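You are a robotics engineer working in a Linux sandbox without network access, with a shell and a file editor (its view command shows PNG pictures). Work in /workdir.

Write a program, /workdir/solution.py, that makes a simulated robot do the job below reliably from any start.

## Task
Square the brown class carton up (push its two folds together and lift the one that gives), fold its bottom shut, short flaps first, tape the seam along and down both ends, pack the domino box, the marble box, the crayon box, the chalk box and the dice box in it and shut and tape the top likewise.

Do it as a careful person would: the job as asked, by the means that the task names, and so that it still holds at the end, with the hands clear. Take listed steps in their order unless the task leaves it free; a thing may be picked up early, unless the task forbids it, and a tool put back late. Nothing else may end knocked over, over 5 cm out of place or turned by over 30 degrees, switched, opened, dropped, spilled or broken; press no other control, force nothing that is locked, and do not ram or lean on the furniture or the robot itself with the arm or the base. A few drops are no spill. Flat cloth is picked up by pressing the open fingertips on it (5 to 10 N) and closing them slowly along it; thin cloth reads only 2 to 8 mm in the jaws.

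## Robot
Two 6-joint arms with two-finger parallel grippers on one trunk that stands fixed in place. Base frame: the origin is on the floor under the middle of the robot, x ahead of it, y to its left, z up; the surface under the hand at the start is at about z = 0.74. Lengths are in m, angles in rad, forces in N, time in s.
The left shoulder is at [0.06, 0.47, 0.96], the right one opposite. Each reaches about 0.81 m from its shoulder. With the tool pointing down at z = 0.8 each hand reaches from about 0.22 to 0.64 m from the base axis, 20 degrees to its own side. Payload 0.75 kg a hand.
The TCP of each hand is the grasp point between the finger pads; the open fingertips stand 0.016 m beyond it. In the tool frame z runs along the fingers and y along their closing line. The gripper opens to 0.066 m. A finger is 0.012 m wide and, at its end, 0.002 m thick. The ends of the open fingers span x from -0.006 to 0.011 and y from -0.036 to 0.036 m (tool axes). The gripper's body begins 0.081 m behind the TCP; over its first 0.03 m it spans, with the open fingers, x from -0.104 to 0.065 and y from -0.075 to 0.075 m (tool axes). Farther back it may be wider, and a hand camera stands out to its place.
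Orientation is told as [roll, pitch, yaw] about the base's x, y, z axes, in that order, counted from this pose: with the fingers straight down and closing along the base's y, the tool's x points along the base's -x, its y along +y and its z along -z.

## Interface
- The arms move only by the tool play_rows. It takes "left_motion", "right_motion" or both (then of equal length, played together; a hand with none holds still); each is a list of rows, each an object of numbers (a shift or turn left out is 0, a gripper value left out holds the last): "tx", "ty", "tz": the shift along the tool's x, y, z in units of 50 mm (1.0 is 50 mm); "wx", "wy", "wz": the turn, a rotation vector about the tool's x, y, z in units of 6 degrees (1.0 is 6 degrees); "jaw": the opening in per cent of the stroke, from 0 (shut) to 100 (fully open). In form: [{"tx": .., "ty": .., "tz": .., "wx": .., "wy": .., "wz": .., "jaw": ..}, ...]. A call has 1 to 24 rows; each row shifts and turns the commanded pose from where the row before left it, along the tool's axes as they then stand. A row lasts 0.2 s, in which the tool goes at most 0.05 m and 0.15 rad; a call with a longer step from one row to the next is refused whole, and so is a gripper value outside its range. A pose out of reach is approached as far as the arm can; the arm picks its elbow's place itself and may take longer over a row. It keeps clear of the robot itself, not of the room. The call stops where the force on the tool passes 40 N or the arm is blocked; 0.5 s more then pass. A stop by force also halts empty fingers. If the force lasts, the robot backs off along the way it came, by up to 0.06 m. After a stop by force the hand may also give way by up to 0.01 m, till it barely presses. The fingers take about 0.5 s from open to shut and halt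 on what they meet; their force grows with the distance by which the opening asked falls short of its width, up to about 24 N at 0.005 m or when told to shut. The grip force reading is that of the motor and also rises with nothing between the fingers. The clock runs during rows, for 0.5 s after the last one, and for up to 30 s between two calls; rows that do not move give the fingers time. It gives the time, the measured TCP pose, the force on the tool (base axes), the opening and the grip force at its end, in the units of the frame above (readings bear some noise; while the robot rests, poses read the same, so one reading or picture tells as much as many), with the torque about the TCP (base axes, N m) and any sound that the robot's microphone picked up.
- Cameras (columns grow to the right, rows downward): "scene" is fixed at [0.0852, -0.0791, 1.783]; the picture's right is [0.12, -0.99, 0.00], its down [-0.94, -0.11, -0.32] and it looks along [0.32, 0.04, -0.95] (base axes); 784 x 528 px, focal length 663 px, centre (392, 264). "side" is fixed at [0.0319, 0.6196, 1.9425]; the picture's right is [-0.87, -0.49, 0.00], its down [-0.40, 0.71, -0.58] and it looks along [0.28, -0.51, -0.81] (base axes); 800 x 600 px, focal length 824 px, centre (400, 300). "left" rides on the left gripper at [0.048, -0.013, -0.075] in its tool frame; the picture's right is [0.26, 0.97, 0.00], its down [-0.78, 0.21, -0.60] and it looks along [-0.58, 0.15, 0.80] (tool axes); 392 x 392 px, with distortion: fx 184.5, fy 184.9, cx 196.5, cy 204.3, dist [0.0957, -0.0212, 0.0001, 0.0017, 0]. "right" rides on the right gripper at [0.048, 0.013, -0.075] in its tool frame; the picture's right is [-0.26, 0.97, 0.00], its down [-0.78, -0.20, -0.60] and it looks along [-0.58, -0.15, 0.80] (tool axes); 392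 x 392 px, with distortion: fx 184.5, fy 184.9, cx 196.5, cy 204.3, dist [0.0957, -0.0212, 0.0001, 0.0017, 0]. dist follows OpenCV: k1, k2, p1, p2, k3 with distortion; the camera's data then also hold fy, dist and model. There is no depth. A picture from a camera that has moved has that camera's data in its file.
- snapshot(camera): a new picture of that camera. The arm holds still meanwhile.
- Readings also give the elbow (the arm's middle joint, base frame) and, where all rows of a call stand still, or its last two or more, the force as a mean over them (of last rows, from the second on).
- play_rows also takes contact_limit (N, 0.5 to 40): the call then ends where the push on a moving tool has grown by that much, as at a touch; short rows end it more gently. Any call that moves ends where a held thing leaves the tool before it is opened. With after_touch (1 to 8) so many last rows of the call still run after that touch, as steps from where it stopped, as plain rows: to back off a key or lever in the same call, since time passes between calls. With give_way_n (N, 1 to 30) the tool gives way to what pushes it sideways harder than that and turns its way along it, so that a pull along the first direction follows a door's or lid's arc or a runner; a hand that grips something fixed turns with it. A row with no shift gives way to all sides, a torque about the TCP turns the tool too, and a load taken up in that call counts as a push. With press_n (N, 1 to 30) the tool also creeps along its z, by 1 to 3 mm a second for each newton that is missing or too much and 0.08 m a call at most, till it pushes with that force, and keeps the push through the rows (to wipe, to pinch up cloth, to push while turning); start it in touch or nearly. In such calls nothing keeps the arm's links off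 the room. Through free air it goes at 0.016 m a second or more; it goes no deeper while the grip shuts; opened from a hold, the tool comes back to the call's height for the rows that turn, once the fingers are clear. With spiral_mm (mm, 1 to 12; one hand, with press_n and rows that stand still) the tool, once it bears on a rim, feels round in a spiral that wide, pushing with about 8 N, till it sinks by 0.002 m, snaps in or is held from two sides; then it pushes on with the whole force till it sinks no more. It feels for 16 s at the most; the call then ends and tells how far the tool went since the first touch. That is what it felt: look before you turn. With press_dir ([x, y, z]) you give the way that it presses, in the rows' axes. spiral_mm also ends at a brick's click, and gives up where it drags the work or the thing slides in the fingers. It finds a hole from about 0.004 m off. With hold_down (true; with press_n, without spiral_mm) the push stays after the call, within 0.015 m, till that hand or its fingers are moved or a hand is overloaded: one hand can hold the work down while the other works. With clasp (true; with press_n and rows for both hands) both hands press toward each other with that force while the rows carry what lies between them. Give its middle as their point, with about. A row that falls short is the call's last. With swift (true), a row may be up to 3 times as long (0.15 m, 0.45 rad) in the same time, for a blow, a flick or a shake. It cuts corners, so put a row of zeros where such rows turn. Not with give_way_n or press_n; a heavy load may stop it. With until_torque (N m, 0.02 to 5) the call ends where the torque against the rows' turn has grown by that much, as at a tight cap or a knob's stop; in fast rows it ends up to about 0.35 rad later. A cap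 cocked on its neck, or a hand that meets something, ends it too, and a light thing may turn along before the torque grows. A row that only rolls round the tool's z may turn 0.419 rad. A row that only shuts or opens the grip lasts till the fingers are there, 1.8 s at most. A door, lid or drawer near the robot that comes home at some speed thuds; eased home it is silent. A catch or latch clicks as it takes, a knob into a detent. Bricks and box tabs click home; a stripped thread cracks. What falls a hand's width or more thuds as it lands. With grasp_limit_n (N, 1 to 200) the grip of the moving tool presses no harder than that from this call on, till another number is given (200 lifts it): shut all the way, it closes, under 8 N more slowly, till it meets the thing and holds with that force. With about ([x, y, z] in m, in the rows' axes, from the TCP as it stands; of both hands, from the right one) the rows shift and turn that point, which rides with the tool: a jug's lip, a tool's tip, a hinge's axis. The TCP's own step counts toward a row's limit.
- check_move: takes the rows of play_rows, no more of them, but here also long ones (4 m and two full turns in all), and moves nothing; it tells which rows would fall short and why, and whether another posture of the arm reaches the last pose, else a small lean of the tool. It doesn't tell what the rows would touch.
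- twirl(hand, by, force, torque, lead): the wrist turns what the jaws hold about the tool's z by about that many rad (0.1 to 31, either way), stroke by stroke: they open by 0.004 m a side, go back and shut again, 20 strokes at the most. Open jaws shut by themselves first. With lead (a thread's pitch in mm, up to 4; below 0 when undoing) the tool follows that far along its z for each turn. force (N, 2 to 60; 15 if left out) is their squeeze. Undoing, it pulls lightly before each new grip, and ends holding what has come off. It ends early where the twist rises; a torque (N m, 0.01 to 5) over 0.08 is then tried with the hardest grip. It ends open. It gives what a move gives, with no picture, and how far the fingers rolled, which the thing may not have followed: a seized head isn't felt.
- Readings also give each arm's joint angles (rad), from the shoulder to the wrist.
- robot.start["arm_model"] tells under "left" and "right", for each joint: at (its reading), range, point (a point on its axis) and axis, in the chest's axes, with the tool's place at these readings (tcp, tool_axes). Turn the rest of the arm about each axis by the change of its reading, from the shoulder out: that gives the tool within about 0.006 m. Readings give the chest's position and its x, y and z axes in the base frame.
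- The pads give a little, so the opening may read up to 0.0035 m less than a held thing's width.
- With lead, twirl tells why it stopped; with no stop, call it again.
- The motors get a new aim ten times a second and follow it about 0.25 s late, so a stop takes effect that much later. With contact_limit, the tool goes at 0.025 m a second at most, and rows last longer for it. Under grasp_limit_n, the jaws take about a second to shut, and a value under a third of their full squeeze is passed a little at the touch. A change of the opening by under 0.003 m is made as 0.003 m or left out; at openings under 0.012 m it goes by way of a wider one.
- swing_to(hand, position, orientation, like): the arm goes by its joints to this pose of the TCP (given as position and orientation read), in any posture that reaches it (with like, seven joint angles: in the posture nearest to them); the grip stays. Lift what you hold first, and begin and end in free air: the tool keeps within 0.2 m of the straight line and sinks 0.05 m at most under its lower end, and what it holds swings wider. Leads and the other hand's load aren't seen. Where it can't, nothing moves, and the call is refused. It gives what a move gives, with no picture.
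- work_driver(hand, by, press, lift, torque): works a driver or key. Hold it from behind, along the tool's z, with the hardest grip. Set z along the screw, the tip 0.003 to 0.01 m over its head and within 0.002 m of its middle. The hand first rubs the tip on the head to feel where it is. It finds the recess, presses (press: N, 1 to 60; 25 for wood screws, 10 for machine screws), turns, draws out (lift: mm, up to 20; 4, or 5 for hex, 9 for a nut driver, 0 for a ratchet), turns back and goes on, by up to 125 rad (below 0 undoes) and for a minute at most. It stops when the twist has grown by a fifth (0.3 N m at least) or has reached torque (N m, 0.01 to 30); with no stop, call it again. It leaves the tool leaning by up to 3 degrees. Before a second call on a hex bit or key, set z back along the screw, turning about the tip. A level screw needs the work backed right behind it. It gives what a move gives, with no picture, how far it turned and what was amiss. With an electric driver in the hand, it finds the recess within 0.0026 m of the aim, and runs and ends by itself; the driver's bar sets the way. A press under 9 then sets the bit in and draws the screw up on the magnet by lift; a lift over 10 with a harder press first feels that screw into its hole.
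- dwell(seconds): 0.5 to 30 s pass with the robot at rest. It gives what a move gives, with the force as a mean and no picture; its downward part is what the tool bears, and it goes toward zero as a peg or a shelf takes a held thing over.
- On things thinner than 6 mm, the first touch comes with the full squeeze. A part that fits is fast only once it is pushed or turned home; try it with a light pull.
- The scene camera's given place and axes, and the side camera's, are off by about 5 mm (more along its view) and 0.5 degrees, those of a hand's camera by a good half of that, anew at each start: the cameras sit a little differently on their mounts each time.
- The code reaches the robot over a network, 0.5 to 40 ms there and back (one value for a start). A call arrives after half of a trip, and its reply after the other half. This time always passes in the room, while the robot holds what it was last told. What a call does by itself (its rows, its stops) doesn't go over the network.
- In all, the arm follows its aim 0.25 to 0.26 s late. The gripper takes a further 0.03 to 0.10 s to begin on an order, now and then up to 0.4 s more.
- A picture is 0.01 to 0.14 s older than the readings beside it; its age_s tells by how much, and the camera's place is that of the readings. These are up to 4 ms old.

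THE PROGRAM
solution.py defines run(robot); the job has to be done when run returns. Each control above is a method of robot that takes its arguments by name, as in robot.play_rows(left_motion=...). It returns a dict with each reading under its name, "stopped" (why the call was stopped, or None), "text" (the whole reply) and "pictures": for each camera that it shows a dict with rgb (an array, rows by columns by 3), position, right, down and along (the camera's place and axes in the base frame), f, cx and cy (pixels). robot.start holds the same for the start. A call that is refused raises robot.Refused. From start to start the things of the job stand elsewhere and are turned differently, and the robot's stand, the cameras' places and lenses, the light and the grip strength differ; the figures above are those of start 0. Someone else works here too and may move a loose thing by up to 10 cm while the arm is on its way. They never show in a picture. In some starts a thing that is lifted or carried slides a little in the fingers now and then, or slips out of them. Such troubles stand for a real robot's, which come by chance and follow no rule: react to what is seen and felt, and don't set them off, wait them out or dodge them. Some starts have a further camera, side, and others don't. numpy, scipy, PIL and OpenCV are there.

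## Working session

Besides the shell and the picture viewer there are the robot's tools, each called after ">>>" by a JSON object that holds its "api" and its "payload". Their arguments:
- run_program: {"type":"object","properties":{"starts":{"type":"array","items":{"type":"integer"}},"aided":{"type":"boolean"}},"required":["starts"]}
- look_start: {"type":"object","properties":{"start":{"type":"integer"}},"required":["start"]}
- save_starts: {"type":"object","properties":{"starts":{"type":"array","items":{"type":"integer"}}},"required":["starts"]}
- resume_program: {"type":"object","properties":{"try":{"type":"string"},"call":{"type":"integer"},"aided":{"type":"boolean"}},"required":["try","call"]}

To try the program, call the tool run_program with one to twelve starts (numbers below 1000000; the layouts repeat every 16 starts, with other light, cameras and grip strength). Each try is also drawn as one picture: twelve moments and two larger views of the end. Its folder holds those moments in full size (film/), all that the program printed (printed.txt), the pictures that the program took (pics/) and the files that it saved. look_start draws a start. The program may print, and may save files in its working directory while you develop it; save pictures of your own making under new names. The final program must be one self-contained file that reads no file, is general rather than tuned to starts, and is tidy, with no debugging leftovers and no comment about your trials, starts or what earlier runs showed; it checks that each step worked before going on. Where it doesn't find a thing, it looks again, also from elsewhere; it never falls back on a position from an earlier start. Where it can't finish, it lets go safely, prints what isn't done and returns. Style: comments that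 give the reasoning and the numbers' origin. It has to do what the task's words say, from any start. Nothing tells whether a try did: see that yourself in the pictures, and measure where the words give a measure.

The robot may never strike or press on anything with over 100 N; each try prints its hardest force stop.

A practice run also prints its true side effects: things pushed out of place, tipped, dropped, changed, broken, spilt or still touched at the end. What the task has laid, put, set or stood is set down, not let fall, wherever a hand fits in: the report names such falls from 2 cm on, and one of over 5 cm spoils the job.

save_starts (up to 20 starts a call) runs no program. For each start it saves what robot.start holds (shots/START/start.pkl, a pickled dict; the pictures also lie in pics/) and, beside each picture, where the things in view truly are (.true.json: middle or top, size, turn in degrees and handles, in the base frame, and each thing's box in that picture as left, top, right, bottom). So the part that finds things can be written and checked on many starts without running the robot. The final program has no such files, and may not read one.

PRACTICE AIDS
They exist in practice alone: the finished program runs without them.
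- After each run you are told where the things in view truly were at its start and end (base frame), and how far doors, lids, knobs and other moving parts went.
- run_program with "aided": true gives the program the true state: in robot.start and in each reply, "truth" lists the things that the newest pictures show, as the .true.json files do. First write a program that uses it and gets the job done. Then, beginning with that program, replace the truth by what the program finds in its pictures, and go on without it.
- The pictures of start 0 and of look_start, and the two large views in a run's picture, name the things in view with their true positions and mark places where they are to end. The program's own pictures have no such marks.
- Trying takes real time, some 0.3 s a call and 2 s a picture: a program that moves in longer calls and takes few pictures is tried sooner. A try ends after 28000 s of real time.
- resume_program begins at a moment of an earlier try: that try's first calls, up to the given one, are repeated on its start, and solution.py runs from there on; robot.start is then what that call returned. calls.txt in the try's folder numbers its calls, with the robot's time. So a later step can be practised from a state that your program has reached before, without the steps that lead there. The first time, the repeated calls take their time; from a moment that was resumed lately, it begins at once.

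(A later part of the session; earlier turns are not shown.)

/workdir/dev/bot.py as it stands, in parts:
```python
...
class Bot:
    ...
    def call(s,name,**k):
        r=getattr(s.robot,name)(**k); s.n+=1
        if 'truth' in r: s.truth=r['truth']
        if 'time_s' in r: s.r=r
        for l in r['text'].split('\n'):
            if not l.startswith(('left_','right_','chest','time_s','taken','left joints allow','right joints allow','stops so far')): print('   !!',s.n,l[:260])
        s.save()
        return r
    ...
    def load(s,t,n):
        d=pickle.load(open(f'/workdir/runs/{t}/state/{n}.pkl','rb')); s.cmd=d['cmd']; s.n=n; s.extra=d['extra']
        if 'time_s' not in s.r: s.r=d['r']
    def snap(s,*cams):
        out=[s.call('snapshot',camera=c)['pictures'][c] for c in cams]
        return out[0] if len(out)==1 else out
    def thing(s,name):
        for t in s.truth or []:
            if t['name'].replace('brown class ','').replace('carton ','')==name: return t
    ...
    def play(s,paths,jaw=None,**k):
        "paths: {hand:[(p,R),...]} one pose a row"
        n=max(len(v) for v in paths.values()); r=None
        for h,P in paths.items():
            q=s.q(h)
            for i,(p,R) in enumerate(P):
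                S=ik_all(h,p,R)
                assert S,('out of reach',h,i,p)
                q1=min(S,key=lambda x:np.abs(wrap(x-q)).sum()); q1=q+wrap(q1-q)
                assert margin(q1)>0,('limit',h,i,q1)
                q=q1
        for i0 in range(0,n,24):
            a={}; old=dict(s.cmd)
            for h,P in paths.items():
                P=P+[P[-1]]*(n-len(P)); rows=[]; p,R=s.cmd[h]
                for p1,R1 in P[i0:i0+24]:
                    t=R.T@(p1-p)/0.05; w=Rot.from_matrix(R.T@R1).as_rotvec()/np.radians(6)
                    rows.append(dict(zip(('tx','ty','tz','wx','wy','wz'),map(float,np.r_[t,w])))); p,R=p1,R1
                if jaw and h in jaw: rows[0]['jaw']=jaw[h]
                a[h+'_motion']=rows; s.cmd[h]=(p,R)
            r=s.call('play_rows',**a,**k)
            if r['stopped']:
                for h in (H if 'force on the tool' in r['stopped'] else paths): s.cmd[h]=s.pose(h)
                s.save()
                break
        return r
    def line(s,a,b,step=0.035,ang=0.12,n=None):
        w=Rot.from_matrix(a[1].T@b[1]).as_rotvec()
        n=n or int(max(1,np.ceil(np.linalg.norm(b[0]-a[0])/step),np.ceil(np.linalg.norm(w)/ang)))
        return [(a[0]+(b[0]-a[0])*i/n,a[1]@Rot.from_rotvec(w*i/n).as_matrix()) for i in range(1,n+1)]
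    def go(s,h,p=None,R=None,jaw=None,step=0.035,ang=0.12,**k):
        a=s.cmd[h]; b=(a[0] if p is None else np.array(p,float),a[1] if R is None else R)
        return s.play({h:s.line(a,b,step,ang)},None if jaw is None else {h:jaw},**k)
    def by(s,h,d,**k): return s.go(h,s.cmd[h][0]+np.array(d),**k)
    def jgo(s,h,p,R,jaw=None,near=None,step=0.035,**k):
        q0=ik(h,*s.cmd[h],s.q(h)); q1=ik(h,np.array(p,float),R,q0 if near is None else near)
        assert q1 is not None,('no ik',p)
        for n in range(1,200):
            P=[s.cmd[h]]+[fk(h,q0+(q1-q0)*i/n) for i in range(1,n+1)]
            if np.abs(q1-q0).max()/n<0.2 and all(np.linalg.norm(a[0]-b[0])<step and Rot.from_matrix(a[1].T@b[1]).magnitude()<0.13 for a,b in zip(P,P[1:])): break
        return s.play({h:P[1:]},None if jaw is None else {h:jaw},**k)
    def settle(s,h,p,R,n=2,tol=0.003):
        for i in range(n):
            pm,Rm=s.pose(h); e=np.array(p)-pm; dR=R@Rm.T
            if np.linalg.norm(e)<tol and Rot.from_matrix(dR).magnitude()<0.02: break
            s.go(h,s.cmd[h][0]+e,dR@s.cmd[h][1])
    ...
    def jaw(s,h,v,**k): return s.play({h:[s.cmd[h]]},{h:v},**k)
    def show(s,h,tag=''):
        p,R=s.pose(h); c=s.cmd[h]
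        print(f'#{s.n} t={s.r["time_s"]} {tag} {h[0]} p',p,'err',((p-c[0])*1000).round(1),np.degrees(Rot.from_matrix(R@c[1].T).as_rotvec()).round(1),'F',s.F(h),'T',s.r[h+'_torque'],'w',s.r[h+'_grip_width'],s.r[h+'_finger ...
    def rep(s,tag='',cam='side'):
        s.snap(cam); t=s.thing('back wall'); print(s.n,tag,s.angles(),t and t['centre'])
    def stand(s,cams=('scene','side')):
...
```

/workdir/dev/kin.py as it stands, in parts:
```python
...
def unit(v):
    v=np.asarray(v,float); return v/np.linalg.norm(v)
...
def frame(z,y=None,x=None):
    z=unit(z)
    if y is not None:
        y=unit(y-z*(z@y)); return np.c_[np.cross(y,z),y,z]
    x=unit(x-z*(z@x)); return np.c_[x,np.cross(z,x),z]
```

View /workdir/v/m.png

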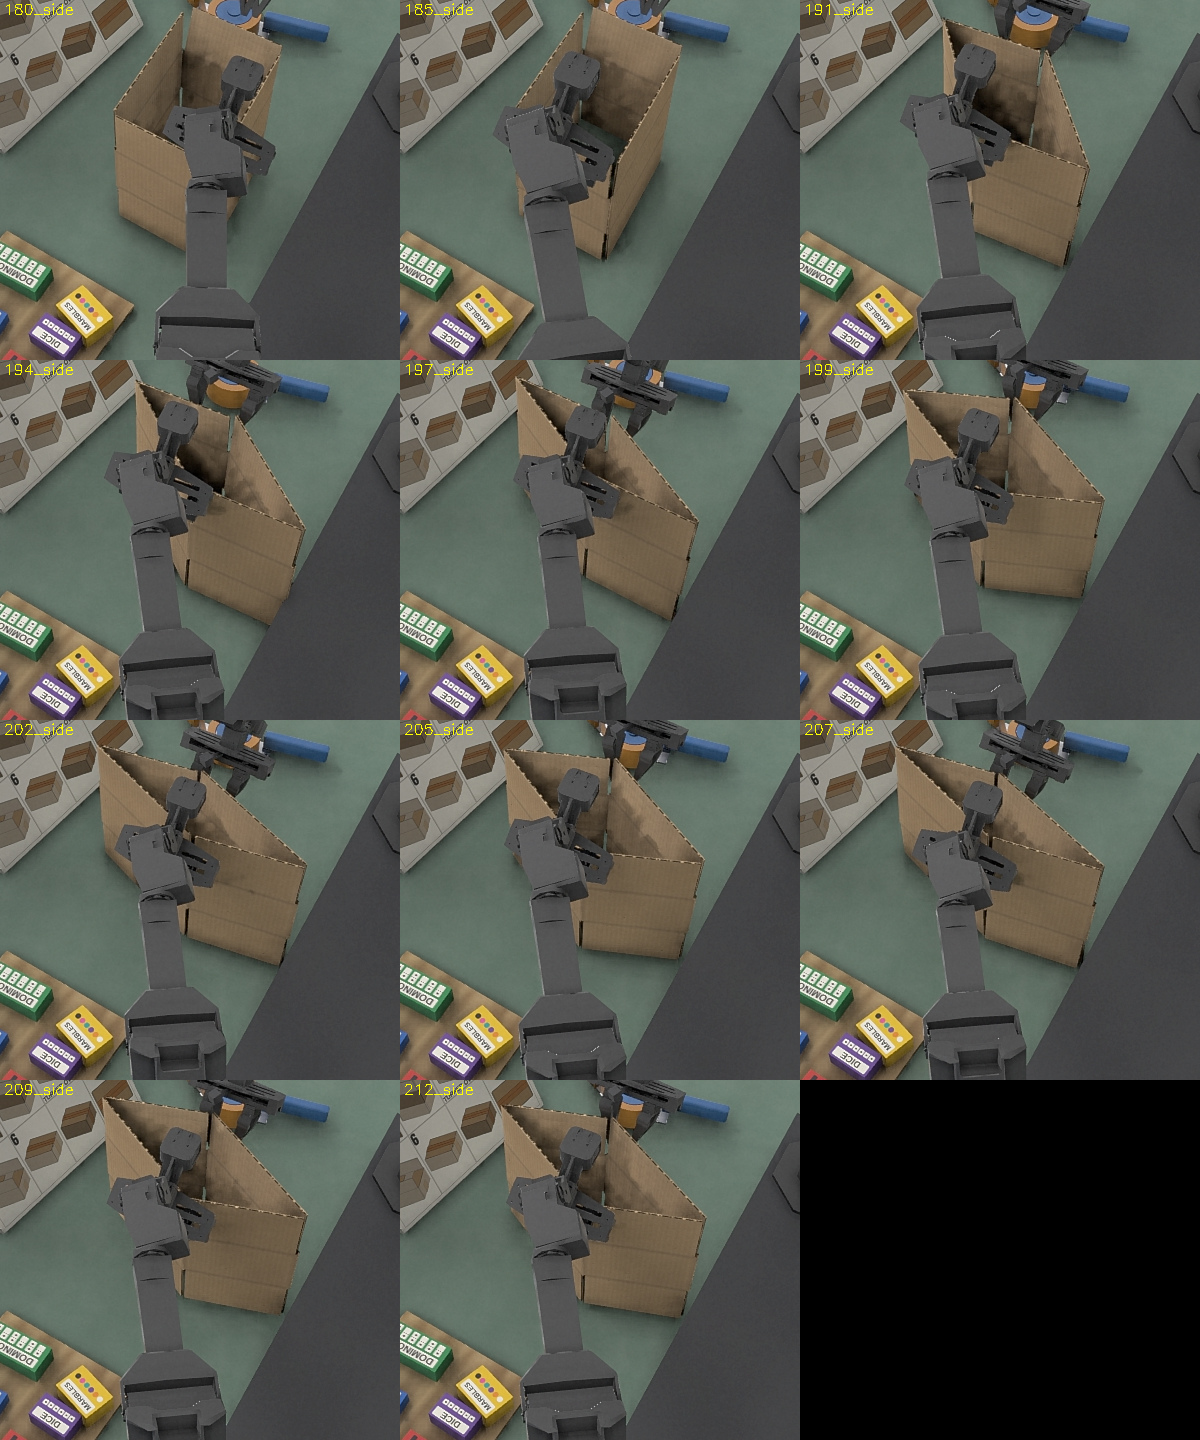

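```bash
cd /workdir; cat > solution.py <<'E'
import sys; sys.path.insert(0,'/workdir/dev')
from bot import *
def run(robot):
    b=Bot(robot); b.load('014_start0',146); h='right'
    m,u,d,th=b.stand(); n=np.cross(Z,u)
    hg=m+0.1215*u+Z*0.924-0.018*d; out=unit(np.cross(d,Z))
    def fp(a,r=0.07):
        a=np.radians(a); e=Z*np.cos(a)-out*np.sin(a); return hg+e*r,frame(-e,x=-d)
    b.go(h,*fp(-14,0.11)); b.go(h,*fp(-14)); b.jaw(h,0)
    def arc(f,a0,a1): b.play({h:[f(a) for a in np.linspace(a0,a1,int(abs(a1-a0)/6)+2)]})
    def sh(t): b.rep(t); b.show(h)
    arc(fp,-14,10); sh(10); arc(fp,10,30); sh(30); arc(fp,30,45); sh(45); arc(fp,45,55); sh(55)
    b.jaw(h,100); b.rep('open'); b.go(h,*fp(55,0.12)); b.rep('free')
    b.by(h,Z*0.07); b.go(h,hg+Z*0.13,frame(-Z,x=-d),jaw=0)
    R=frame(-Z,x=-d)
    def pu(a,r=0.06):
        a=np.radians(a); e=Z*np.cos(a)-out*np.sin(a); nn=out*np.cos(a)+Z*np.sin(a)
        return hg+e*r+nn*0.004+Z*0.016,R
    b.go(h,*pu(15)); arc(pu,15,60); sh(60); arc(pu,60,90); sh(90); arc(pu,90,40); b.rep('back')
    arc(pu,40,120); sh(120); arc(pu,120,40); b.rep('back'); b.call('dwell',seconds=20); b.rep()
E
```

```text
(no output)
```

>>> {"api": "resume_program", "payload": {"try": "014_start0", "call": 146, "aided": true}}

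```text
start 0: the program crashed; ended at 190 s after 15 calls; force stops 0; side effects: class carton right bottom is still touched; class carton front bottom is still touched; picture: runs/018_start0/film.png
truly, at the start (base frame, m): brown class carton middle [0.387, -0.092, 0.742], turned -76.0 degrees; domino box middle [0.543, 0.148, 0.767], turned 0.0 degrees; brown class carton inside top [0.344, -0.103, 0.828], turned -76.0 degrees; marble box middle [0.41, 0.13, 0.768], turned -7.0 degrees; crayon box middle [0.422, 0.299, 0.763], turned -5.0 degrees; chalk box middle [0.549, 0.248, 0.762], turned 2.0 degrees; dice box middle [0.419, 0.213, 0.765], turned -1.0 degrees; brown class carton left bottom flap middle [0.292, -0.079, 0.749], turned to 0.0 degrees (shut 90.0, open 0.0); brown class carton front bottom flap middle [0.296, -0.114, 0.742], turned to 0.0 degrees (shut 90.0, open 0.0); brown class carton left wall middle [0.379, -0.058, 0.749], turned to 2.0 degrees (shut 90.0, open 0.0); goods board middle [0.485, 0.211, 0.744], turned -93.0 degrees; brown class carton back bottom flap middle [0.337, -0.279, 0.752], turned to 0.0 degrees (shut 90.0, open 0.0); brown class carton back wall middle [0.428, -0.257, 0.752], turned to 178.0 degrees (shut 90.0, open 0.0); brown class carton left top flap middle [0.466, -0.036, 0.749], turned to 0.0 degrees (shut 90.0, open 0.0); brown class carton front top flap middle [0.479, -0.07, 0.742], turned to 0.0 degrees (shut 90.0, open 0.0); brown class carton back top flap middle [0.519, -0.234, 0.752], turned to 0.0 degrees (shut 90.0, open 0.0)
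truly, at the end (base frame, m): brown class carton middle [0.292, -0.153, 0.876], turned -88.0 degrees; domino box middle [0.543, 0.148, 0.767], turned 0.0 degrees; marble box middle [0.4, 0.163, 0.768], turned -19.0 degrees; crayon box middle [0.422, 0.299, 0.763], turned -5.0 degrees; chalk box middle [0.549, 0.248, 0.762], turned 2.0 degrees; dice box middle [0.42, 0.216, 0.765], turned -5.0 degrees; brown class carton right bottom flap middle [0.384, -0.258, 0.962], turned to 27.4 degrees (shut 90.0, open 0.0); brown class carton front bottom flap middle [0.291, -0.153, 0.97], turned to -1.3 degrees (shut 90.0, open 0.0); brown class carton left bottom flap middle [0.375, -0.034, 0.966], turned to 0.0 degrees (shut 90.0, open 0.0); brown class carton right wall middle [0.384, -0.278, 0.876], turned to 85.6 degrees (shut 90.0, open 0.0); brown class carton back bottom flap middle [0.467, -0.159, 0.97], turned to -1.3 degrees (shut 90.0, open 0.0); brown class carton back wall middle [0.466, -0.159, 0.876], turned to 94.4 degrees (shut 90.0, open 0.0); brown class carton left wall middle [0.375, -0.034, 0.876], turned to 85.6 degrees (shut 90.0, open 0.0); brown class carton right top flap middle [0.384, -0.278, 0.787], turned to -0.0 degrees (shut 90.0, open 0.0); brown class carton front top flap middle [0.293, -0.153, 0.783], turned to 0.5 degrees (shut 90.0, open 0.0); brown class carton back top flap middle [0.466, -0.159, 0.783], turned to -0.4 degrees (shut 90.0, open 0.0)
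truly, parts that move: brown class carton left bottom flap turns from 90 (shut) to 0 (open) degrees: 0 at the start, 0 to 0 on the way, 0 at the end; brown class carton front bottom flap turns from 90 (shut) to 0 (open) degrees: 0 at the start, -1.5 to 0 on the way, -1.3 at the end; brown class carton left wall turns from 90 (shut) to 0 (open) degrees: 2 at the start, 2 to 85.6 on the way, 85.6 at the end; brown class carton back bottom flap turns from 90 (shut) to 0 (open) degrees: 0 at the start, -2.9 to 0.1 on the way, -1.3 at the end; brown class carton back wall turns from 90 (shut) to 0 (open) degrees: 178 at the start, 94.4 to 178 on the way, 94.4 at the end; brown class carton left top flap turns from 90 (shut) to 0 (open) degrees: 0 at the start, 0 to 0 on the way, 0 at the end; brown class carton front top flap turns from 90 (shut) to 0 (open) degrees: 0 at the start, -1.1 to 0.9 on the way, 0.5 at the end; brown class carton back top flap turns from 90 (shut) to 0 (open) degrees: 0 at the start, -0.4 to 0 on the way, -0.4 at the end
148 m [ 0.381 -0.158] L,W 0.2442 0.1723 yaw -87.7 bbf=0.1 fbf=-1.5 ftf=-1.1 lbf=0 ltf=0 lw=83.9 rbf=-14.4 rtf=-0 rw=83.9
153 10 bbf=0.1 bw=95.3 fbf=-1.5 ftf=-0.7 lbf=0 lw=84.7 rbf=8.3 rtf=-0 rw=84.7 [0.467, -0.16, 0.876]
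#153 t=183.9  r p [ 0.371 -0.271  0.995] err [ 2.6 -4.3  1.9] [ 0.3 -0.3 -0.2] F [-0.4 -3.9  8.2] T [0.0, 0.11, 0.12] w 0.0027 23.8
155 30 bbf=-0.4 bw=95.3 fbf=-1.5 ftf=-0.4 lbf=0 lw=84.7 rbf=28.9 rtf=-0 rw=84.7 [0.467, -0.161, 0.876]
#155 t=185.5  r p [ 0.373 -0.245  0.989] err [ 3.1 -1.9  4.6] [ 0.2 -0.3 -0.2] F [-0.3 -2.1 11.6] T [-0.1, -0.07, 0.15] w 0.0027 24.0
   !! 156 right hand out of reach, approached as far as the arm can: row 4 (row 4: the arm would meet the other arm; short by 0.004 m and 0.052 rad)
157 45 bbf=-1.7 bw=95.1 fbf=-1.3 ftf=0.4 lbf=0 lw=84.9 rbf=41.7 rtf=-0 rw=84.9 [0.466, -0.161, 0.876]
#157 t=186.9  r p [ 0.372 -0.231  0.981] err [ 1.6 -2.4  7.6] [ 2.9 -0.6 -0. ] F [-0.3 -1.  11.9] T [-0.14, 0.03, 0.1] w 0.0027 24.4
159 55 bbf=-2.9 bw=95 fbf=-1.2 ftf=0.9 lbf=0 lw=85 rbf=51.8 rtf=-0 rw=85 [0.465, -0.161, 0.876]
#159 t=188.0  r p [ 0.372 -0.222  0.973] err [ 0.7 -0.7  8.6] [ 3.1 -0.8 -0. ] F [-1.1  0.1 11.9] T [-0.14, -0.05, 0.14] w 0.0027 23.6
161 open bbf=-1.3 bw=94.4 fbf=-1.3 ftf=0.5 lbf=0 lw=85.6 rbf=27.4 rtf=-0 rw=85.6 [0.466, -0.159, 0.876]
Traceback (most recent call last):
  File "solution.py", line 13, in run
    b.jaw(h,100); b.rep('open'); b.go(h,*fp(55,0.12)); b.rep('free')
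                                 ~~~~^^^^^^^^^^^^^^^^
  File "/workdir/dev/bot.py", line 67, in go
    return s.play({h:s.line(a,b,step,ang)},None if jaw is None else {h:jaw},**k)
           ~~~~~~^^^^^^^^^^^^^^^^^^^^^^^^^^^^^^^^^^^^^^^^^^^^^^^^^^^^^^^^^^^^^^^
  File "/workdir/dev/bot.py", line 44, in play
    assert margin(q1)>0,('limit',h,i,q1)
           ^^^^^^^^^^^^
AssertionError: ('limit', 'right', 1, array([ 0.951,  0.802,  0.829, -0.617,  2.289,  0.788]))
```

```bash
cd /workdir; cat > solution.py <<'E'
import sys; sys.path.insert(0,'/workdir/dev')
from bot import *
def run(robot):
    b=Bot(robot); b.load('018_start0',161); h='right'
    m,u,d,th=b.stand(); n=np.cross(Z,u)
    hg=m+0.1215*u+Z*0.924-0.018*d; out=unit(np.cross(d,Z))
    def fp(a,r=0.07):
        a=np.radians(a); e=Z*np.cos(a)-out*np.sin(a); return hg+e*r,frame(-e,x=-d)
    def arc(f,a0,a1): b.play({h:[f(a) for a in np.linspace(a0,a1,int(abs(a1-a0)/6)+2)]})
    def sh(t): b.rep(t); b.show(h)
    b.go(h,*fp(35,0.12)); b.rep('free')
    b.go(h,hg+Z*0.13,frame(-Z,x=-d),jaw=0)
    R=frame(-Z,x=-d)
    def pu(a,r=0.06):
        a=np.radians(a); e=Z*np.cos(a)-out*np.sin(a); nn=out*np.cos(a)+Z*np.sin(a)
        return hg+e*r+nn*0.004+Z*0.016,R
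    b.go(h,*pu(15)); arc(pu,15,60); sh(60); arc(pu,60,90); sh(90); arc(pu,90,40); b.rep('back')
    arc(pu,40,120); sh(120); arc(pu,120,40); b.rep('back'); b.call('dwell',seconds=20); b.rep()
    arc(pu,40,150); sh(150); arc(pu,150,40); b.rep('back'); b.call('dwell',seconds=20); b.rep()
E
```

```text
(no output)
```

>>> {"api": "resume_program", "payload": {"try": "018_start0", "call": 161, "aided": true}}

```text
start 0: the program crashed; ended at 193 s after 7 calls; force stops 1, the hardest at 42 N; side effects: class carton right bottom is still touched; class carton front bottom is still touched; picture: runs/019_start0/film.png
truly, at the start (base frame, m): brown class carton middle [0.387, -0.092, 0.742], turned -76.0 degrees; domino box middle [0.543, 0.148, 0.767], turned 0.0 degrees; brown class carton inside top [0.344, -0.103, 0.828], turned -76.0 degrees; marble box middle [0.41, 0.13, 0.768], turned -7.0 degrees; crayon box middle [0.422, 0.299, 0.763], turned -5.0 degrees; chalk box middle [0.549, 0.248, 0.762], turned 2.0 degrees; dice box middle [0.419, 0.213, 0.765], turned -1.0 degrees; brown class carton left bottom flap middle [0.292, -0.079, 0.749], turned to 0.0 degrees (shut 90.0, open 0.0); brown class carton front bottom flap middle [0.296, -0.114, 0.742], turned to 0.0 degrees (shut 90.0, open 0.0); brown class carton left wall middle [0.379, -0.058, 0.749], turned to 2.0 degrees (shut 90.0, open 0.0); goods board middle [0.485, 0.211, 0.744], turned -93.0 degrees; brown class carton back bottom flap middle [0.337, -0.279, 0.752], turned to 0.0 degrees (shut 90.0, open 0.0); brown class carton back wall middle [0.428, -0.257, 0.752], turned to 178.0 degrees (shut 90.0, open 0.0); brown class carton left top flap middle [0.466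, -0.036, 0.749], turned to 0.0 degrees (shut 90.0, open 0.0); brown class carton front top flap middle [0.479, -0.07, 0.742], turned to 0.0 degrees (shut 90.0, open 0.0); brown class carton back top flap middle [0.519, -0.234, 0.752], turned to 0.0 degrees (shut 90.0, open 0.0)
truly, at the end (base frame, m): brown class carton middle [0.288, -0.154, 0.877], turned -89.0 degrees; domino box middle [0.543, 0.148, 0.767], turned 0.0 degrees; marble box middle [0.4, 0.163, 0.768], turned -19.0 degrees; crayon box middle [0.422, 0.299, 0.763], turned -5.0 degrees; chalk box middle [0.549, 0.248, 0.762], turned 2.0 degrees; dice box middle [0.42, 0.216, 0.765], turned -5.0 degrees; brown class carton right bottom flap middle [0.378, -0.249, 0.95], turned to 52.6 degrees (shut 90.0, open 0.0); brown class carton front bottom flap middle [0.287, -0.155, 0.971], turned to -1.7 degrees (shut 90.0, open 0.0); brown class carton left bottom flap middle [0.374, -0.04, 0.968], turned to 0.0 degrees (shut 90.0, open 0.0); brown class carton right wall middle [0.376, -0.283, 0.876], turned to 84.7 degrees (shut 90.0, open 0.0); brown class carton back bottom flap middle [0.464, -0.169, 0.971], turned to -3.5 degrees (shut 90.0, open 0.0); brown class carton back wall middle [0.461, -0.168, 0.877], turned to 95.3 degrees (shut 90.0, open 0.0); brown class carton left wall middle [0.374, -0.039, 0.878], turned to 84.7 degrees (shut 90.0, open 0.0); brown class carton right top flap middle [0.376, -0.282, 0.786], turned to -0.0 degrees (shut 90.0, open 0.0); brown class carton front top flap middle [0.292, -0.154, 0.783], turned to 5.1 degrees (shut 90.0, open 0.0); brown class carton back top flap middle [0.462, -0.167, 0.784], turned to -1.0 degrees (shut 90.0, open 0.0)
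truly, parts that move: brown class carton left bottom flap turns from 90 (shut) to 0 (open) degrees: 0 at the start, 0 to 0 on the way, 0 at the end; brown class carton front bottom flap turns from 90 (shut) to 0 (open) degrees: 0 at the start, -1.7 to 0 on the way, -1.7 at the end; brown class carton left wall turns from 90 (shut) to 0 (open) degrees: 2 at the start, 2 to 85.7 on the way, 84.7 at the end; brown class carton back bottom flap turns from 90 (shut) to 0 (open) degrees: 0 at the start, -3.6 to 0.1 on the way, -3.5 at the end; brown class carton back wall turns from 90 (shut) to 0 (open) degrees: 178 at the start, 94.3 to 178 on the way, 95.3 at the end; brown class carton left top flap turns from 90 (shut) to 0 (open) degrees: 0 at the start, 0 to 0 on the way, 0 at the end; brown class carton front top flap turns from 90 (shut) to 0 (open) degrees: 0 at the start, -1.1 to 5.1 on the way, 5.1 at the end; brown class carton back top flap turns from 90 (shut) to 0 (open) degrees: 0 at the start, -1 to 0 on the way, -1 at the end
163 m [ 0.38  -0.156] L,W 0.2442 0.1731 yaw -87.9 bbf=-1.3 bw=94.4 fbf=-1.3 ftf=0.5 lbf=0 lw=85.6 rbf=27.4 rtf=-0 rw=85.6
   !! 164 right hand out of reach, approached as far as the arm can: row 1 (row 1: the arm would meet the other arm; short by 0.005 m and 0.07 rad)
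165 free bbf=-1.3 bw=94.3 fbf=-1.3 ftf=0.5 lbf=0 lw=85.7 rbf=28.4 rtf=-0 rw=85.7 [0.466, -0.159, 0.876]
   !! 166 right hand out of reach, approached as far as the arm can: row 1 (row 1: the arm would meet the other arm; short by 0.013 m and 0.105 rad)
   !! 167 stopped in row 2 (right hand): the force on the tool passed its limit at 42 N (the readings are from after the stop); the commanded pose is now the measured one
Traceback (most recent call last):
  File "solution.py", line 17, in run
    b.go(h,*pu(15)); arc(pu,15,60); sh(60); arc(pu,60,90); sh(90); arc(pu,90,40); b.rep('back')
                     ~~~^^^^^^^^^^
  File "solution.py", line 9, in arc
    def arc(f,a0,a1): b.play({h:[f(a) for a in np.linspace(a0,a1,int(abs(a1-a0)/6)+2)]})
                      ~~~~~~^^^^^^^^^^^^^^^^^^^^^^^^^^^^^^^^^^^^^^^^^^^^^^^^^^^^^^^^^^^^
  File "/workdir/dev/bot.py", line 55, in play
    r=s.call('play_rows',**a,**k)
  File "/workdir/dev/bot.py", line 14, in call
    r=getattr(s.robot,name)(**k); s.n+=1
Refused: row 1 steps farther than a row can; nothing moved
```

```bash
cd /workdir; python - <<'E'
s=open('dev/bot.py').read()
s=s.replace('''        n=max(len(v) for v in paths.values()); r=None
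''','''        n=max(len(v) for v in paths.values()); r=None
        paths={h:P+[P[-1]]*(n-len(P)) for h,P in paths.items()}; new={h:[] for h in paths}; last=dict(s.cmd)
        for i in range(n):
            k_=max(len(s.line(last[h],P[i],0.048,0.14)) for h,P in paths.items())
            for h,P in paths.items(): new[h]+=s.line(last[h],P[i],n=k_); last[h]=P[i]
        paths=new; n=max(len(v) for v in paths.values())
''')
open('dev/bot.py','w').write(s)
E
cat > solution.py <<'E'
import sys; sys.path.insert(0,'/workdir/dev')
from bot import *
def run(robot):
    b=Bot(robot); b.load('018_start0',161); h='right'
    b.jaw('left',100); b.by('left',-b.cmd['left'][1][:,2]*0.09); b.by('left',Y*0.2+X*0.05)
    m,u,d,th=b.stand(); n=np.cross(Z,u)
    hg=m+0.1215*u+Z*0.924; out=unit(np.cross(d,Z))
    def fp(a,r=0.07):
        a=np.radians(a); e=Z*np.cos(a)-out*np.sin(a); return hg+e*r-0.018*d,frame(-e,x=-d)
    def arc(f,a0,a1): b.play({h:[f(a) for a in np.linspace(a0,a1,int(abs(a1-a0)/6)+2)]})
    def sh(t): b.rep(t); b.show(h)
    b.go(h,*fp(35,0.12)); b.rep('free')
    b.go(h,hg+Z*0.13,frame(-Z,x=-d),jaw=0)
    R=frame(-Z,x=-d)
    def pu(a,r=0.06):
        a=np.radians(a); e=Z*np.cos(a)-out*np.sin(a); nn=out*np.cos(a)+Z*np.sin(a)
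        return hg+e*r+nn*0.004+Z*0.016,R
    b.go(h,*pu(15)); arc(pu,15,60); sh(60); arc(pu,60,90); sh(90); arc(pu,90,40); b.rep('back')
    arc(pu,40,120); sh(120); arc(pu,120,40); b.rep('back'); b.call('dwell',seconds=20); b.rep()
    arc(pu,40,145); sh(145); arc(pu,145,40); b.rep('back'); b.call('dwell',seconds=20); b.rep()
E
```

```text
(no output)
```

>>> {"api": "resume_program", "payload": {"try": "018_start0", "call": 161, "aided": true}}

```text
start 0: the program ran to its end; ended at 262 s after 27 calls; force stops 1, the hardest at 40 N; side effects: none; picture: runs/020_start0/film.png
truly, at the start (base frame, m): brown class carton middle [0.387, -0.092, 0.742], turned -76.0 degrees; domino box middle [0.543, 0.148, 0.767], turned 0.0 degrees; brown class carton inside top [0.344, -0.103, 0.828], turned -76.0 degrees; marble box middle [0.41, 0.13, 0.768], turned -7.0 degrees; crayon box middle [0.422, 0.299, 0.763], turned -5.0 degrees; chalk box middle [0.549, 0.248, 0.762], turned 2.0 degrees; dice box middle [0.419, 0.213, 0.765], turned -1.0 degrees; brown class carton left bottom flap middle [0.292, -0.079, 0.749], turned to 0.0 degrees (shut 90.0, open 0.0); brown class carton front bottom flap middle [0.296, -0.114, 0.742], turned to 0.0 degrees (shut 90.0, open 0.0); brown class carton left wall middle [0.379, -0.058, 0.749], turned to 2.0 degrees (shut 90.0, open 0.0); goods board middle [0.485, 0.211, 0.744], turned -93.0 degrees; brown class carton back bottom flap middle [0.337, -0.279, 0.752], turned to 0.0 degrees (shut 90.0, open 0.0); brown class carton back wall middle [0.428, -0.257, 0.752], turned to 178.0 degrees (shut 90.0, open 0.0); brown class carton left top flap middle [0.466, -0.036, 0.749], turned to 0.0 degrees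 (shut 90.0, open 0.0); brown class carton front top flap middle [0.479, -0.07, 0.742], turned to 0.0 degrees (shut 90.0, open 0.0); brown class carton back top flap middle [0.519, -0.234, 0.752], turned to 0.0 degrees (shut 90.0, open 0.0)
truly, at the end (base frame, m): brown class carton middle [0.305, -0.081, 0.876], turned -88.0 degrees; domino box middle [0.543, 0.148, 0.767], turned 0.0 degrees; brown class carton inside top [0.392, -0.078, 0.921], turned -88.0 degrees; marble box middle [0.4, 0.163, 0.768], turned -19.0 degrees; crayon box middle [0.422, 0.299, 0.763], turned -5.0 degrees; chalk box middle [0.549, 0.248, 0.762], turned 2.0 degrees; dice box middle [0.42, 0.216, 0.765], turned -5.0 degrees; brown class carton right bottom flap middle [0.397, -0.193, 0.963], turned to 24.3 degrees (shut 90.0, open 0.0); brown class carton right wall middle [0.396, -0.211, 0.876], turned to 82.9 degrees (shut 90.0, open 0.0); brown class carton back bottom flap middle [0.479, -0.096, 0.97], turned to -1.5 degrees (shut 90.0, open 0.0); brown class carton front bottom flap middle [0.304, -0.081, 0.97], turned to -1.2 degrees (shut 90.0, open 0.0); brown class carton left bottom flap middle [0.388, 0.033, 0.966], turned to 0.0 degrees (shut 90.0, open 0.0); brown class carton right top flap middle [0.395, -0.211, 0.787], turned to -0.0 degrees (shut 90.0, open 0.0); brown class carton back wall middle [0.478, -0.096, 0.876], turned to 97.1 degrees (shut 90.0, open 0.0); brown class carton left wall middle [0.388, 0.033, 0.876], turned to 82.9 degrees (shut 90.0, open 0.0); brown class carton back top flap middle [0.478, -0.096, 0.783], turned to -0.5 degrees (shut 90.0, open 0.0)
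truly, parts that move: brown class carton left bottom flap turns from 90 (shut) to 0 (open) degrees: 0 at the start, 0 to 0 on the way, 0 at the end; brown class carton front bottom flap turns from 90 (shut) to 0 (open) degrees: 0 at the start, -1.3 to 0 on the way, -1.2 at the end; brown class carton left wall turns from 90 (shut) to 0 (open) degrees: 2 at the start, 2 to 85.6 on the way, 82.9 at the end; brown class carton back bottom flap turns from 90 (shut) to 0 (open) degrees: 0 at the start, -1.8 to 0 on the way, -1.5 at the end; brown class carton back wall turns from 90 (shut) to 0 (open) degrees: 178 at the start, 94.4 to 178 on the way, 97.1 at the end; brown class carton left top flap turns from 90 (shut) to 0 (open) degrees: 0 at the start, 0 to 0 on the way, 0 at the end; brown class carton front top flap turns from 90 (shut) to 0 (open) degrees: 0 at the start, -5.8 to 0.5 on the way, -0.1 at the end; brown class carton back top flap turns from 90 (shut) to 0 (open) degrees: 0 at the start, -0.5 to 6.1 on the way, -0.5 at the end
166 m [ 0.38  -0.156] L,W 0.2442 0.1731 yaw -87.9 bbf=-1.3 btf=-0.4 bw=94.4 fbf=-1.3 ftf=0.5 lbf=0 lw=85.6 rbf=27.4 rtf=-0 rw=85.6
168 free bbf=-1.2 bw=94.4 fbf=-1.3 ftf=0.5 lbf=0 lw=85.6 rbf=24.3 rtf=-0 rw=85.6 [0.466, -0.158, 0.876]
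172 60 bbf=-1.2 btf=-0.4 bw=96.1 fbf=-1.3 ftf=0.5 lbf=0 rbf=27.7 rtf=-0 rw=83.9 [0.467, -0.126, 0.876]
#172 t=201.1  r p [ 0.384 -0.232  0.972] err [-1.7 -4.  -1.2] [ 2.4  0.2 -0.7] F [-1.8 -2.9  0.9] T [-0.06, 0.09, -0.01] w 0.0 16.2
174 90 bbf=-1.4 btf=0.3 bw=97 fbf=-1.3 ftf=0 lbf=0 rbf=25.7 rtf=-0 rw=83 [0.471, -0.101, 0.876]
#174 t=203.1  r p [ 0.389 -0.22   0.949] err [ 2.9 -2.5  4.5] [ 2.9 -0.6 -0.8] F [ 0.6 -1.5  3.8] T [-0.04, 0.06, -0.01] w 0.0 16.4
176 back bbf=-1.4 btf=0.3 bw=97 fbf=-1.3 lbf=0 lw=83 rbf=24.3 rtf=-0 rw=83 [0.471, -0.101, 0.876]
178 120 bbf=-1.4 btf=6.1 bw=97.3 fbf=-1.3 ftf=-5.8 lbf=0 rbf=24.3 rtf=-0 rw=82.7 [0.481, -0.095, 0.876]
#178 t=209.2  r p [ 0.396 -0.218  0.937] err [10.   5.5 23.6] [ 4.8 -2.9 -1.4] F [ 1.2 -2.  29. ] T [0.03, 0.35, -0.04] w 0.0 17.3
180 back bbf=-1.4 btf=1.7 bw=98 fbf=-1.2 lbf=0 lw=82 rbf=24.3 rtf=-0 rw=82 [0.476, -0.098, 0.876]
182  bbf=-1.4 btf=1.7 bw=98 fbf=-1.2 lbf=0 lw=82 rbf=24.3 rtf=-0 rw=82 [0.476, -0.098, 0.876]
   !! 183 stopped in row 18 (right hand): the force on the tool passed its limit at 40 N (the readings are from after the stop); the commanded pose is now the measured one
184 145 bbf=-1.8 btf=0.9 bw=98 fbf=-1.2 ftf=-0.1 lbf=0 rbf=27.8 rtf=-0 rw=82 [0.481, -0.096, 0.876]
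#184 t=237.4  r p [ 0.391 -0.222  0.92 ] err [0. 0. 0.] [0. 0. 0.] F [-1.2 -0.1  0.9] T [0.13, 0.01, -0.06] w 0.0 17.2
186 back bbf=-1.5 btf=-0.5 bw=97.1 fbf=-1.2 lbf=0 lw=82.9 rbf=24.3 rtf=-0 rw=82.9 [0.478, -0.096, 0.876]
188  bbf=-1.5 btf=-0.5 bw=97.1 fbf=-1.2 lbf=0 lw=82.9 rbf=24.3 rtf=-0 rw=82.9 [0.478, -0.096, 0.876]
```

```bash
cd /workdir; cat > solution.py <<'E'
import sys; sys.path.insert(0,'/workdir/dev')
from bot import *
def run(robot):
    b=Bot(robot); h='right'
    b.go(h,[0.3,-0.25,1.05]); b.snap('scene'); g=b.thing('tape gun'); print(g)
    if g is None: print([t['name'] for t in b.truth]); g=[t for t in b.truth if 'gun' in t['name']][0]; print(g)
    hp=np.array(g['handles'][0]); a=np.radians(g['yaw']-6); u=np.array([np.cos(a),np.sin(a),0])
    if u@(np.array(g['centre'])-hp)<0: u=-u
    b.extra=dict(hp=hp,u=u)
    R=frame(-Z,x=-u)
    b.jgo(h,hp+Z*0.15+u*0.07,R); b.snap('right'); b.go(h,hp+Z*0.1+u*0.02); b.snap('right')
    b.go(h,hp+u*0.015+Z*0.03); b.settle(h,hp+u*0.015+Z*0.03,R); b.by(h,-Z*0.035); b.show(h); b.snap('right'); b.jaw(h,0); b.show(h); print(b.call('dwell',seconds=1)['text'])
    def rep():
        b.show(h); b.snap('right','side'); print([ (t['centre'],t['yaw'],t['tilt']) for t in b.truth if 'gun' in t['name']])
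    rep(); b.by(h,Z*0.05,step=0.01); rep(); b.by(h,Z*0.1); rep(); print(b.call('dwell',seconds=5)['text']); rep()
    b.jgo(h,[0.42,-0.2,1.0],frame(Y,x=X*0.7-Z*0.7) if False else frame(Y,x=-unit(X*0.7-Z*0.7))); rep()
    b.go('left',[0.42,0.1,1.0],frame(-Y*0.8+Z*0.4,x=Z)); b.snap('left'); b.call('dwell',seconds=5); rep()
E
```

```text
(no output)
```

>>> {"api": "run_program", "payload": {"starts": [0], "aided": true}}

```text
start 0: the program crashed; ended at 1 s after 2 calls; force stops 0; side effects: none; picture: runs/021_start0/film.png
truly, at the start (base frame, m): brown class carton middle [0.387, -0.092, 0.742], turned -76.0 degrees; domino box middle [0.543, 0.148, 0.767], turned 0.0 degrees; brown class carton inside top [0.344, -0.103, 0.828], turned -76.0 degrees; marble box middle [0.41, 0.13, 0.768], turned -7.0 degrees; crayon box middle [0.422, 0.299, 0.763], turned -5.0 degrees; chalk box middle [0.549, 0.248, 0.762], turned 2.0 degrees; dice box middle [0.419, 0.213, 0.765], turned -1.0 degrees; brown class carton left bottom flap middle [0.292, -0.079, 0.749], turned to 0.0 degrees (shut 90.0, open 0.0); brown class carton front bottom flap middle [0.296, -0.114, 0.742], turned to 0.0 degrees (shut 90.0, open 0.0); brown class carton left wall middle [0.379, -0.058, 0.749], turned to 2.0 degrees (shut 90.0, open 0.0); goods board middle [0.485, 0.211, 0.744], turned -93.0 degrees; brown class carton back bottom flap middle [0.337, -0.279, 0.752], turned to 0.0 degrees (shut 90.0, open 0.0); brown class carton back wall middle [0.428, -0.257, 0.752], turned to 178.0 degrees (shut 90.0, open 0.0); brown class carton left top flap middle [0.466, -0.036, 0.749], turned to 0.0 degrees (shut 90.0, open 0.0); brown class carton front top flap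 middle [0.479, -0.07, 0.742], turned to 0.0 degrees (shut 90.0, open 0.0); brown class carton back top flap middle [0.519, -0.234, 0.752], turned to 0.0 degrees (shut 90.0, open 0.0)
truly, at the end (base frame, m): brown class carton middle [0.387, -0.092, 0.742], turned -76.0 degrees; domino box middle [0.543, 0.148, 0.767], turned 0.0 degrees; brown class carton inside top [0.344, -0.103, 0.828], turned -76.0 degrees; marble box middle [0.41, 0.13, 0.768], turned -7.0 degrees; crayon box middle [0.422, 0.299, 0.763], turned -5.0 degrees; chalk box middle [0.549, 0.248, 0.762], turned 2.0 degrees; dice box middle [0.419, 0.213, 0.765], turned -1.0 degrees; goods board middle [0.485, 0.211, 0.744], turned -93.0 degrees; brown class carton back bottom flap middle [0.337, -0.279, 0.752], turned to 0.0 degrees (shut 90.0, open 0.0); brown class carton back wall middle [0.428, -0.257, 0.752], turned to 178.0 degrees (shut 90.0, open 0.0); brown class carton front bottom flap middle [0.296, -0.114, 0.742], turned to 0.0 degrees (shut 90.0, open 0.0); brown class carton left bottom flap middle [0.292, -0.079, 0.749], turned to 0.0 degrees (shut 90.0, open 0.0); brown class carton left wall middle [0.379, -0.058, 0.749], turned to 2.0 degrees (shut 90.0, open 0.0); brown class carton back top flap middle [0.519, -0.234, 0.752], turned to 0.0 degrees (shut 90.0, open 0.0); brown class carton left top flap middle [0.466, -0.036, 0.749], turned to 0.0 degrees (shut 90.0, open 0.0); brown class carton front top flap middle [0.479, -0.07, 0.742], turned to 0.0 degrees (shut 90.0, open 0.0)
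truly, parts that move: brown class carton left bottom flap turns from 90 (shut) to 0 (open) degrees: 0 at the start, 0 to 0 on the way, 0 at the end; brown class carton front bottom flap turns from 90 (shut) to 0 (open) degrees: 0 at the start, 0 to 0 on the way, 0 at the end; brown class carton left wall turns from 90 (shut) to 0 (open) degrees: 2 at the start, 2 to 2 on the way, 2 at the end; brown class carton back bottom flap turns from 90 (shut) to 0 (open) degrees: 0 at the start, 0 to 0 on the way, 0 at the end; brown class carton back wall turns from 90 (shut) to 0 (open) degrees: 178 at the start, 178 to 178 on the way, 178 at the end; brown class carton left top flap turns from 90 (shut) to 0 (open) degrees: 0 at the start, 0 to 0 on the way, 0 at the end; brown class carton front top flap turns from 90 (shut) to 0 (open) degrees: 0 at the start, 0 to 0 on the way, 0 at the end; brown class carton back top flap turns from 90 (shut) to 0 (open) degrees: 0 at the start, 0 to 0 on the way, 0 at the end
None
['brown class carton', 'domino box', 'brown class carton inside', 'marble box', 'crayon box', 'chalk box', 'dice box', 'goods board', 'brown class carton back bottom flap', 'brown class carton back wall', 'brown class carton front bottom flap', 'brown class carton left bottom flap', 'brown class carton left wall', 'brown class carton back top flap', 'brown class carton left top flap', 'brown class carton front top flap']
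Traceback (most recent call last):
  File "solution.py", line 6, in run
    if g is None: print([t['name'] for t in b.truth]); g=[t for t in b.truth if 'gun' in t['name']][0]; print(g)
                                                         ~~~~~~~~~~~~~~~~~~~~~~~~~~~~~~~~~~~~~~~~~~^^^
IndexError: list index out of range
```

```bash
cd /workdir; grep -h -o '"name": "[a-z ]*gun[^}]*}' shots/*/pics/*.true.json runs/0*_start0/pics/*.true.json 2>/dev/null | sort | uniq | head -30; cat runs/003_start2/solution.py
```

```text
"name": "blue tape gun", "centre": [0.502, -0.491, 0.769], "size": [0.307, 0.125, 0.058], "yaw": 7.0, "tilt": 0, "foot_top_z": [0.74, 0.798], "handles": [[0.412, -0.52, 0.769]], "box": [-8, 173, 77, 241]}
"name": "blue tape gun", "centre": [0.502, -0.491, 0.769], "size": [0.307, 0.125, 0.058], "yaw": 7.0, "tilt": 0, "foot_top_z": [0.74, 0.798], "handles": [[0.412, -0.52, 0.769]], "box": [499, 113, 578, 187]}
"name": "blue tape gun", "centre": [0.502, -0.491, 0.769], "size": [0.307, 0.125, 0.058], "yaw": 7.0, "tilt": 0, "foot_top_z": [0.74, 0.798], "handles": [[0.412, -0.52, 0.769]], "box": [531, 177, 616, 228]}
"name": "blue tape gun", "centre": [0.502, -0.491, 0.769], "size": [0.307, 0.125, 0.058], "yaw": 7.0, "tilt": 0, "foot_top_z": [0.74, 0.798], "handles": [[0.412, -0.52, 0.769]]}
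import sys; sys.path.insert(0,'/workdir/dev')
from bot import *
def run(robot):
    b=Bot(robot); h='right'
    b.go(h,[0.42,-0.5,0.95],R0); b.snap('right')
    g=b.thing('blue tape gun'); print(g)
    c=np.array(g['centre']); a=np.radians(g['yaw']); u=np.array([np.cos(a),np.sin(a),0]); v=np.cross(Z,u)
    along=np.array([-0.58,-0.15,0.8]); cam=np.array([0.048,0.013,-0.075])
    def view(tgt,d,dist):
        for yaw in [0]:
            # camera looks along d, fingers go up from there
            d=unit(d); hz=unit(np.array([d[0],d[1],0])+1e-3*u)
            Rc=frame(d,y=np.cross(Z,hz)); Rt=frame(along,y=np.array([-0.26,0.97,0]))
            R=Rc@Rt.T; p=tgt-d*dist-R@cam
            print(p,ik(h,p,R))
            b.jgo(h,p,R); b.snap('right')
    view(c+u*0.0,-Z+0.3*u,0.25)
    view(c+u*0.1,-Z+0.3*u,0.2)
    b.by(h,[0,0,0.02])
    for dv,du in [(0,0.15),(0.05,0.17),(-0.05,0.13)]:
        b.jgo(h,c+u*du+v*dv+Z*0.065,Rz(a)@R0); b.snap('right')
    b.jgo(h,c+u*0.13+Z*0.065,Rz(a+1.5)@R0); b.snap('right')
    b.jgo(h,c+u*0.13+Z*0.065,Rz(a-1.5)@R0); b.snap('right')
    b.jgo(h,c-u*0.1+Z*0.065,Rz(a)@R0); b.snap('right')
    b.snap('side')
```

```bash
cd /workdir; python - <<'E'
s=open('solution.py').read()
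i=s.index("    b.go(h,[0.3,-0.25"); j=s.index("    hp=np.array")
s=s[:i]+"    b.go(h,[0.42,-0.5,0.95],R0); b.snap('right'); g=b.thing('blue tape gun'); print(g)\n"+s[j:]
open('solution.py','w').write(s)
E
```

```text
(no output)
```

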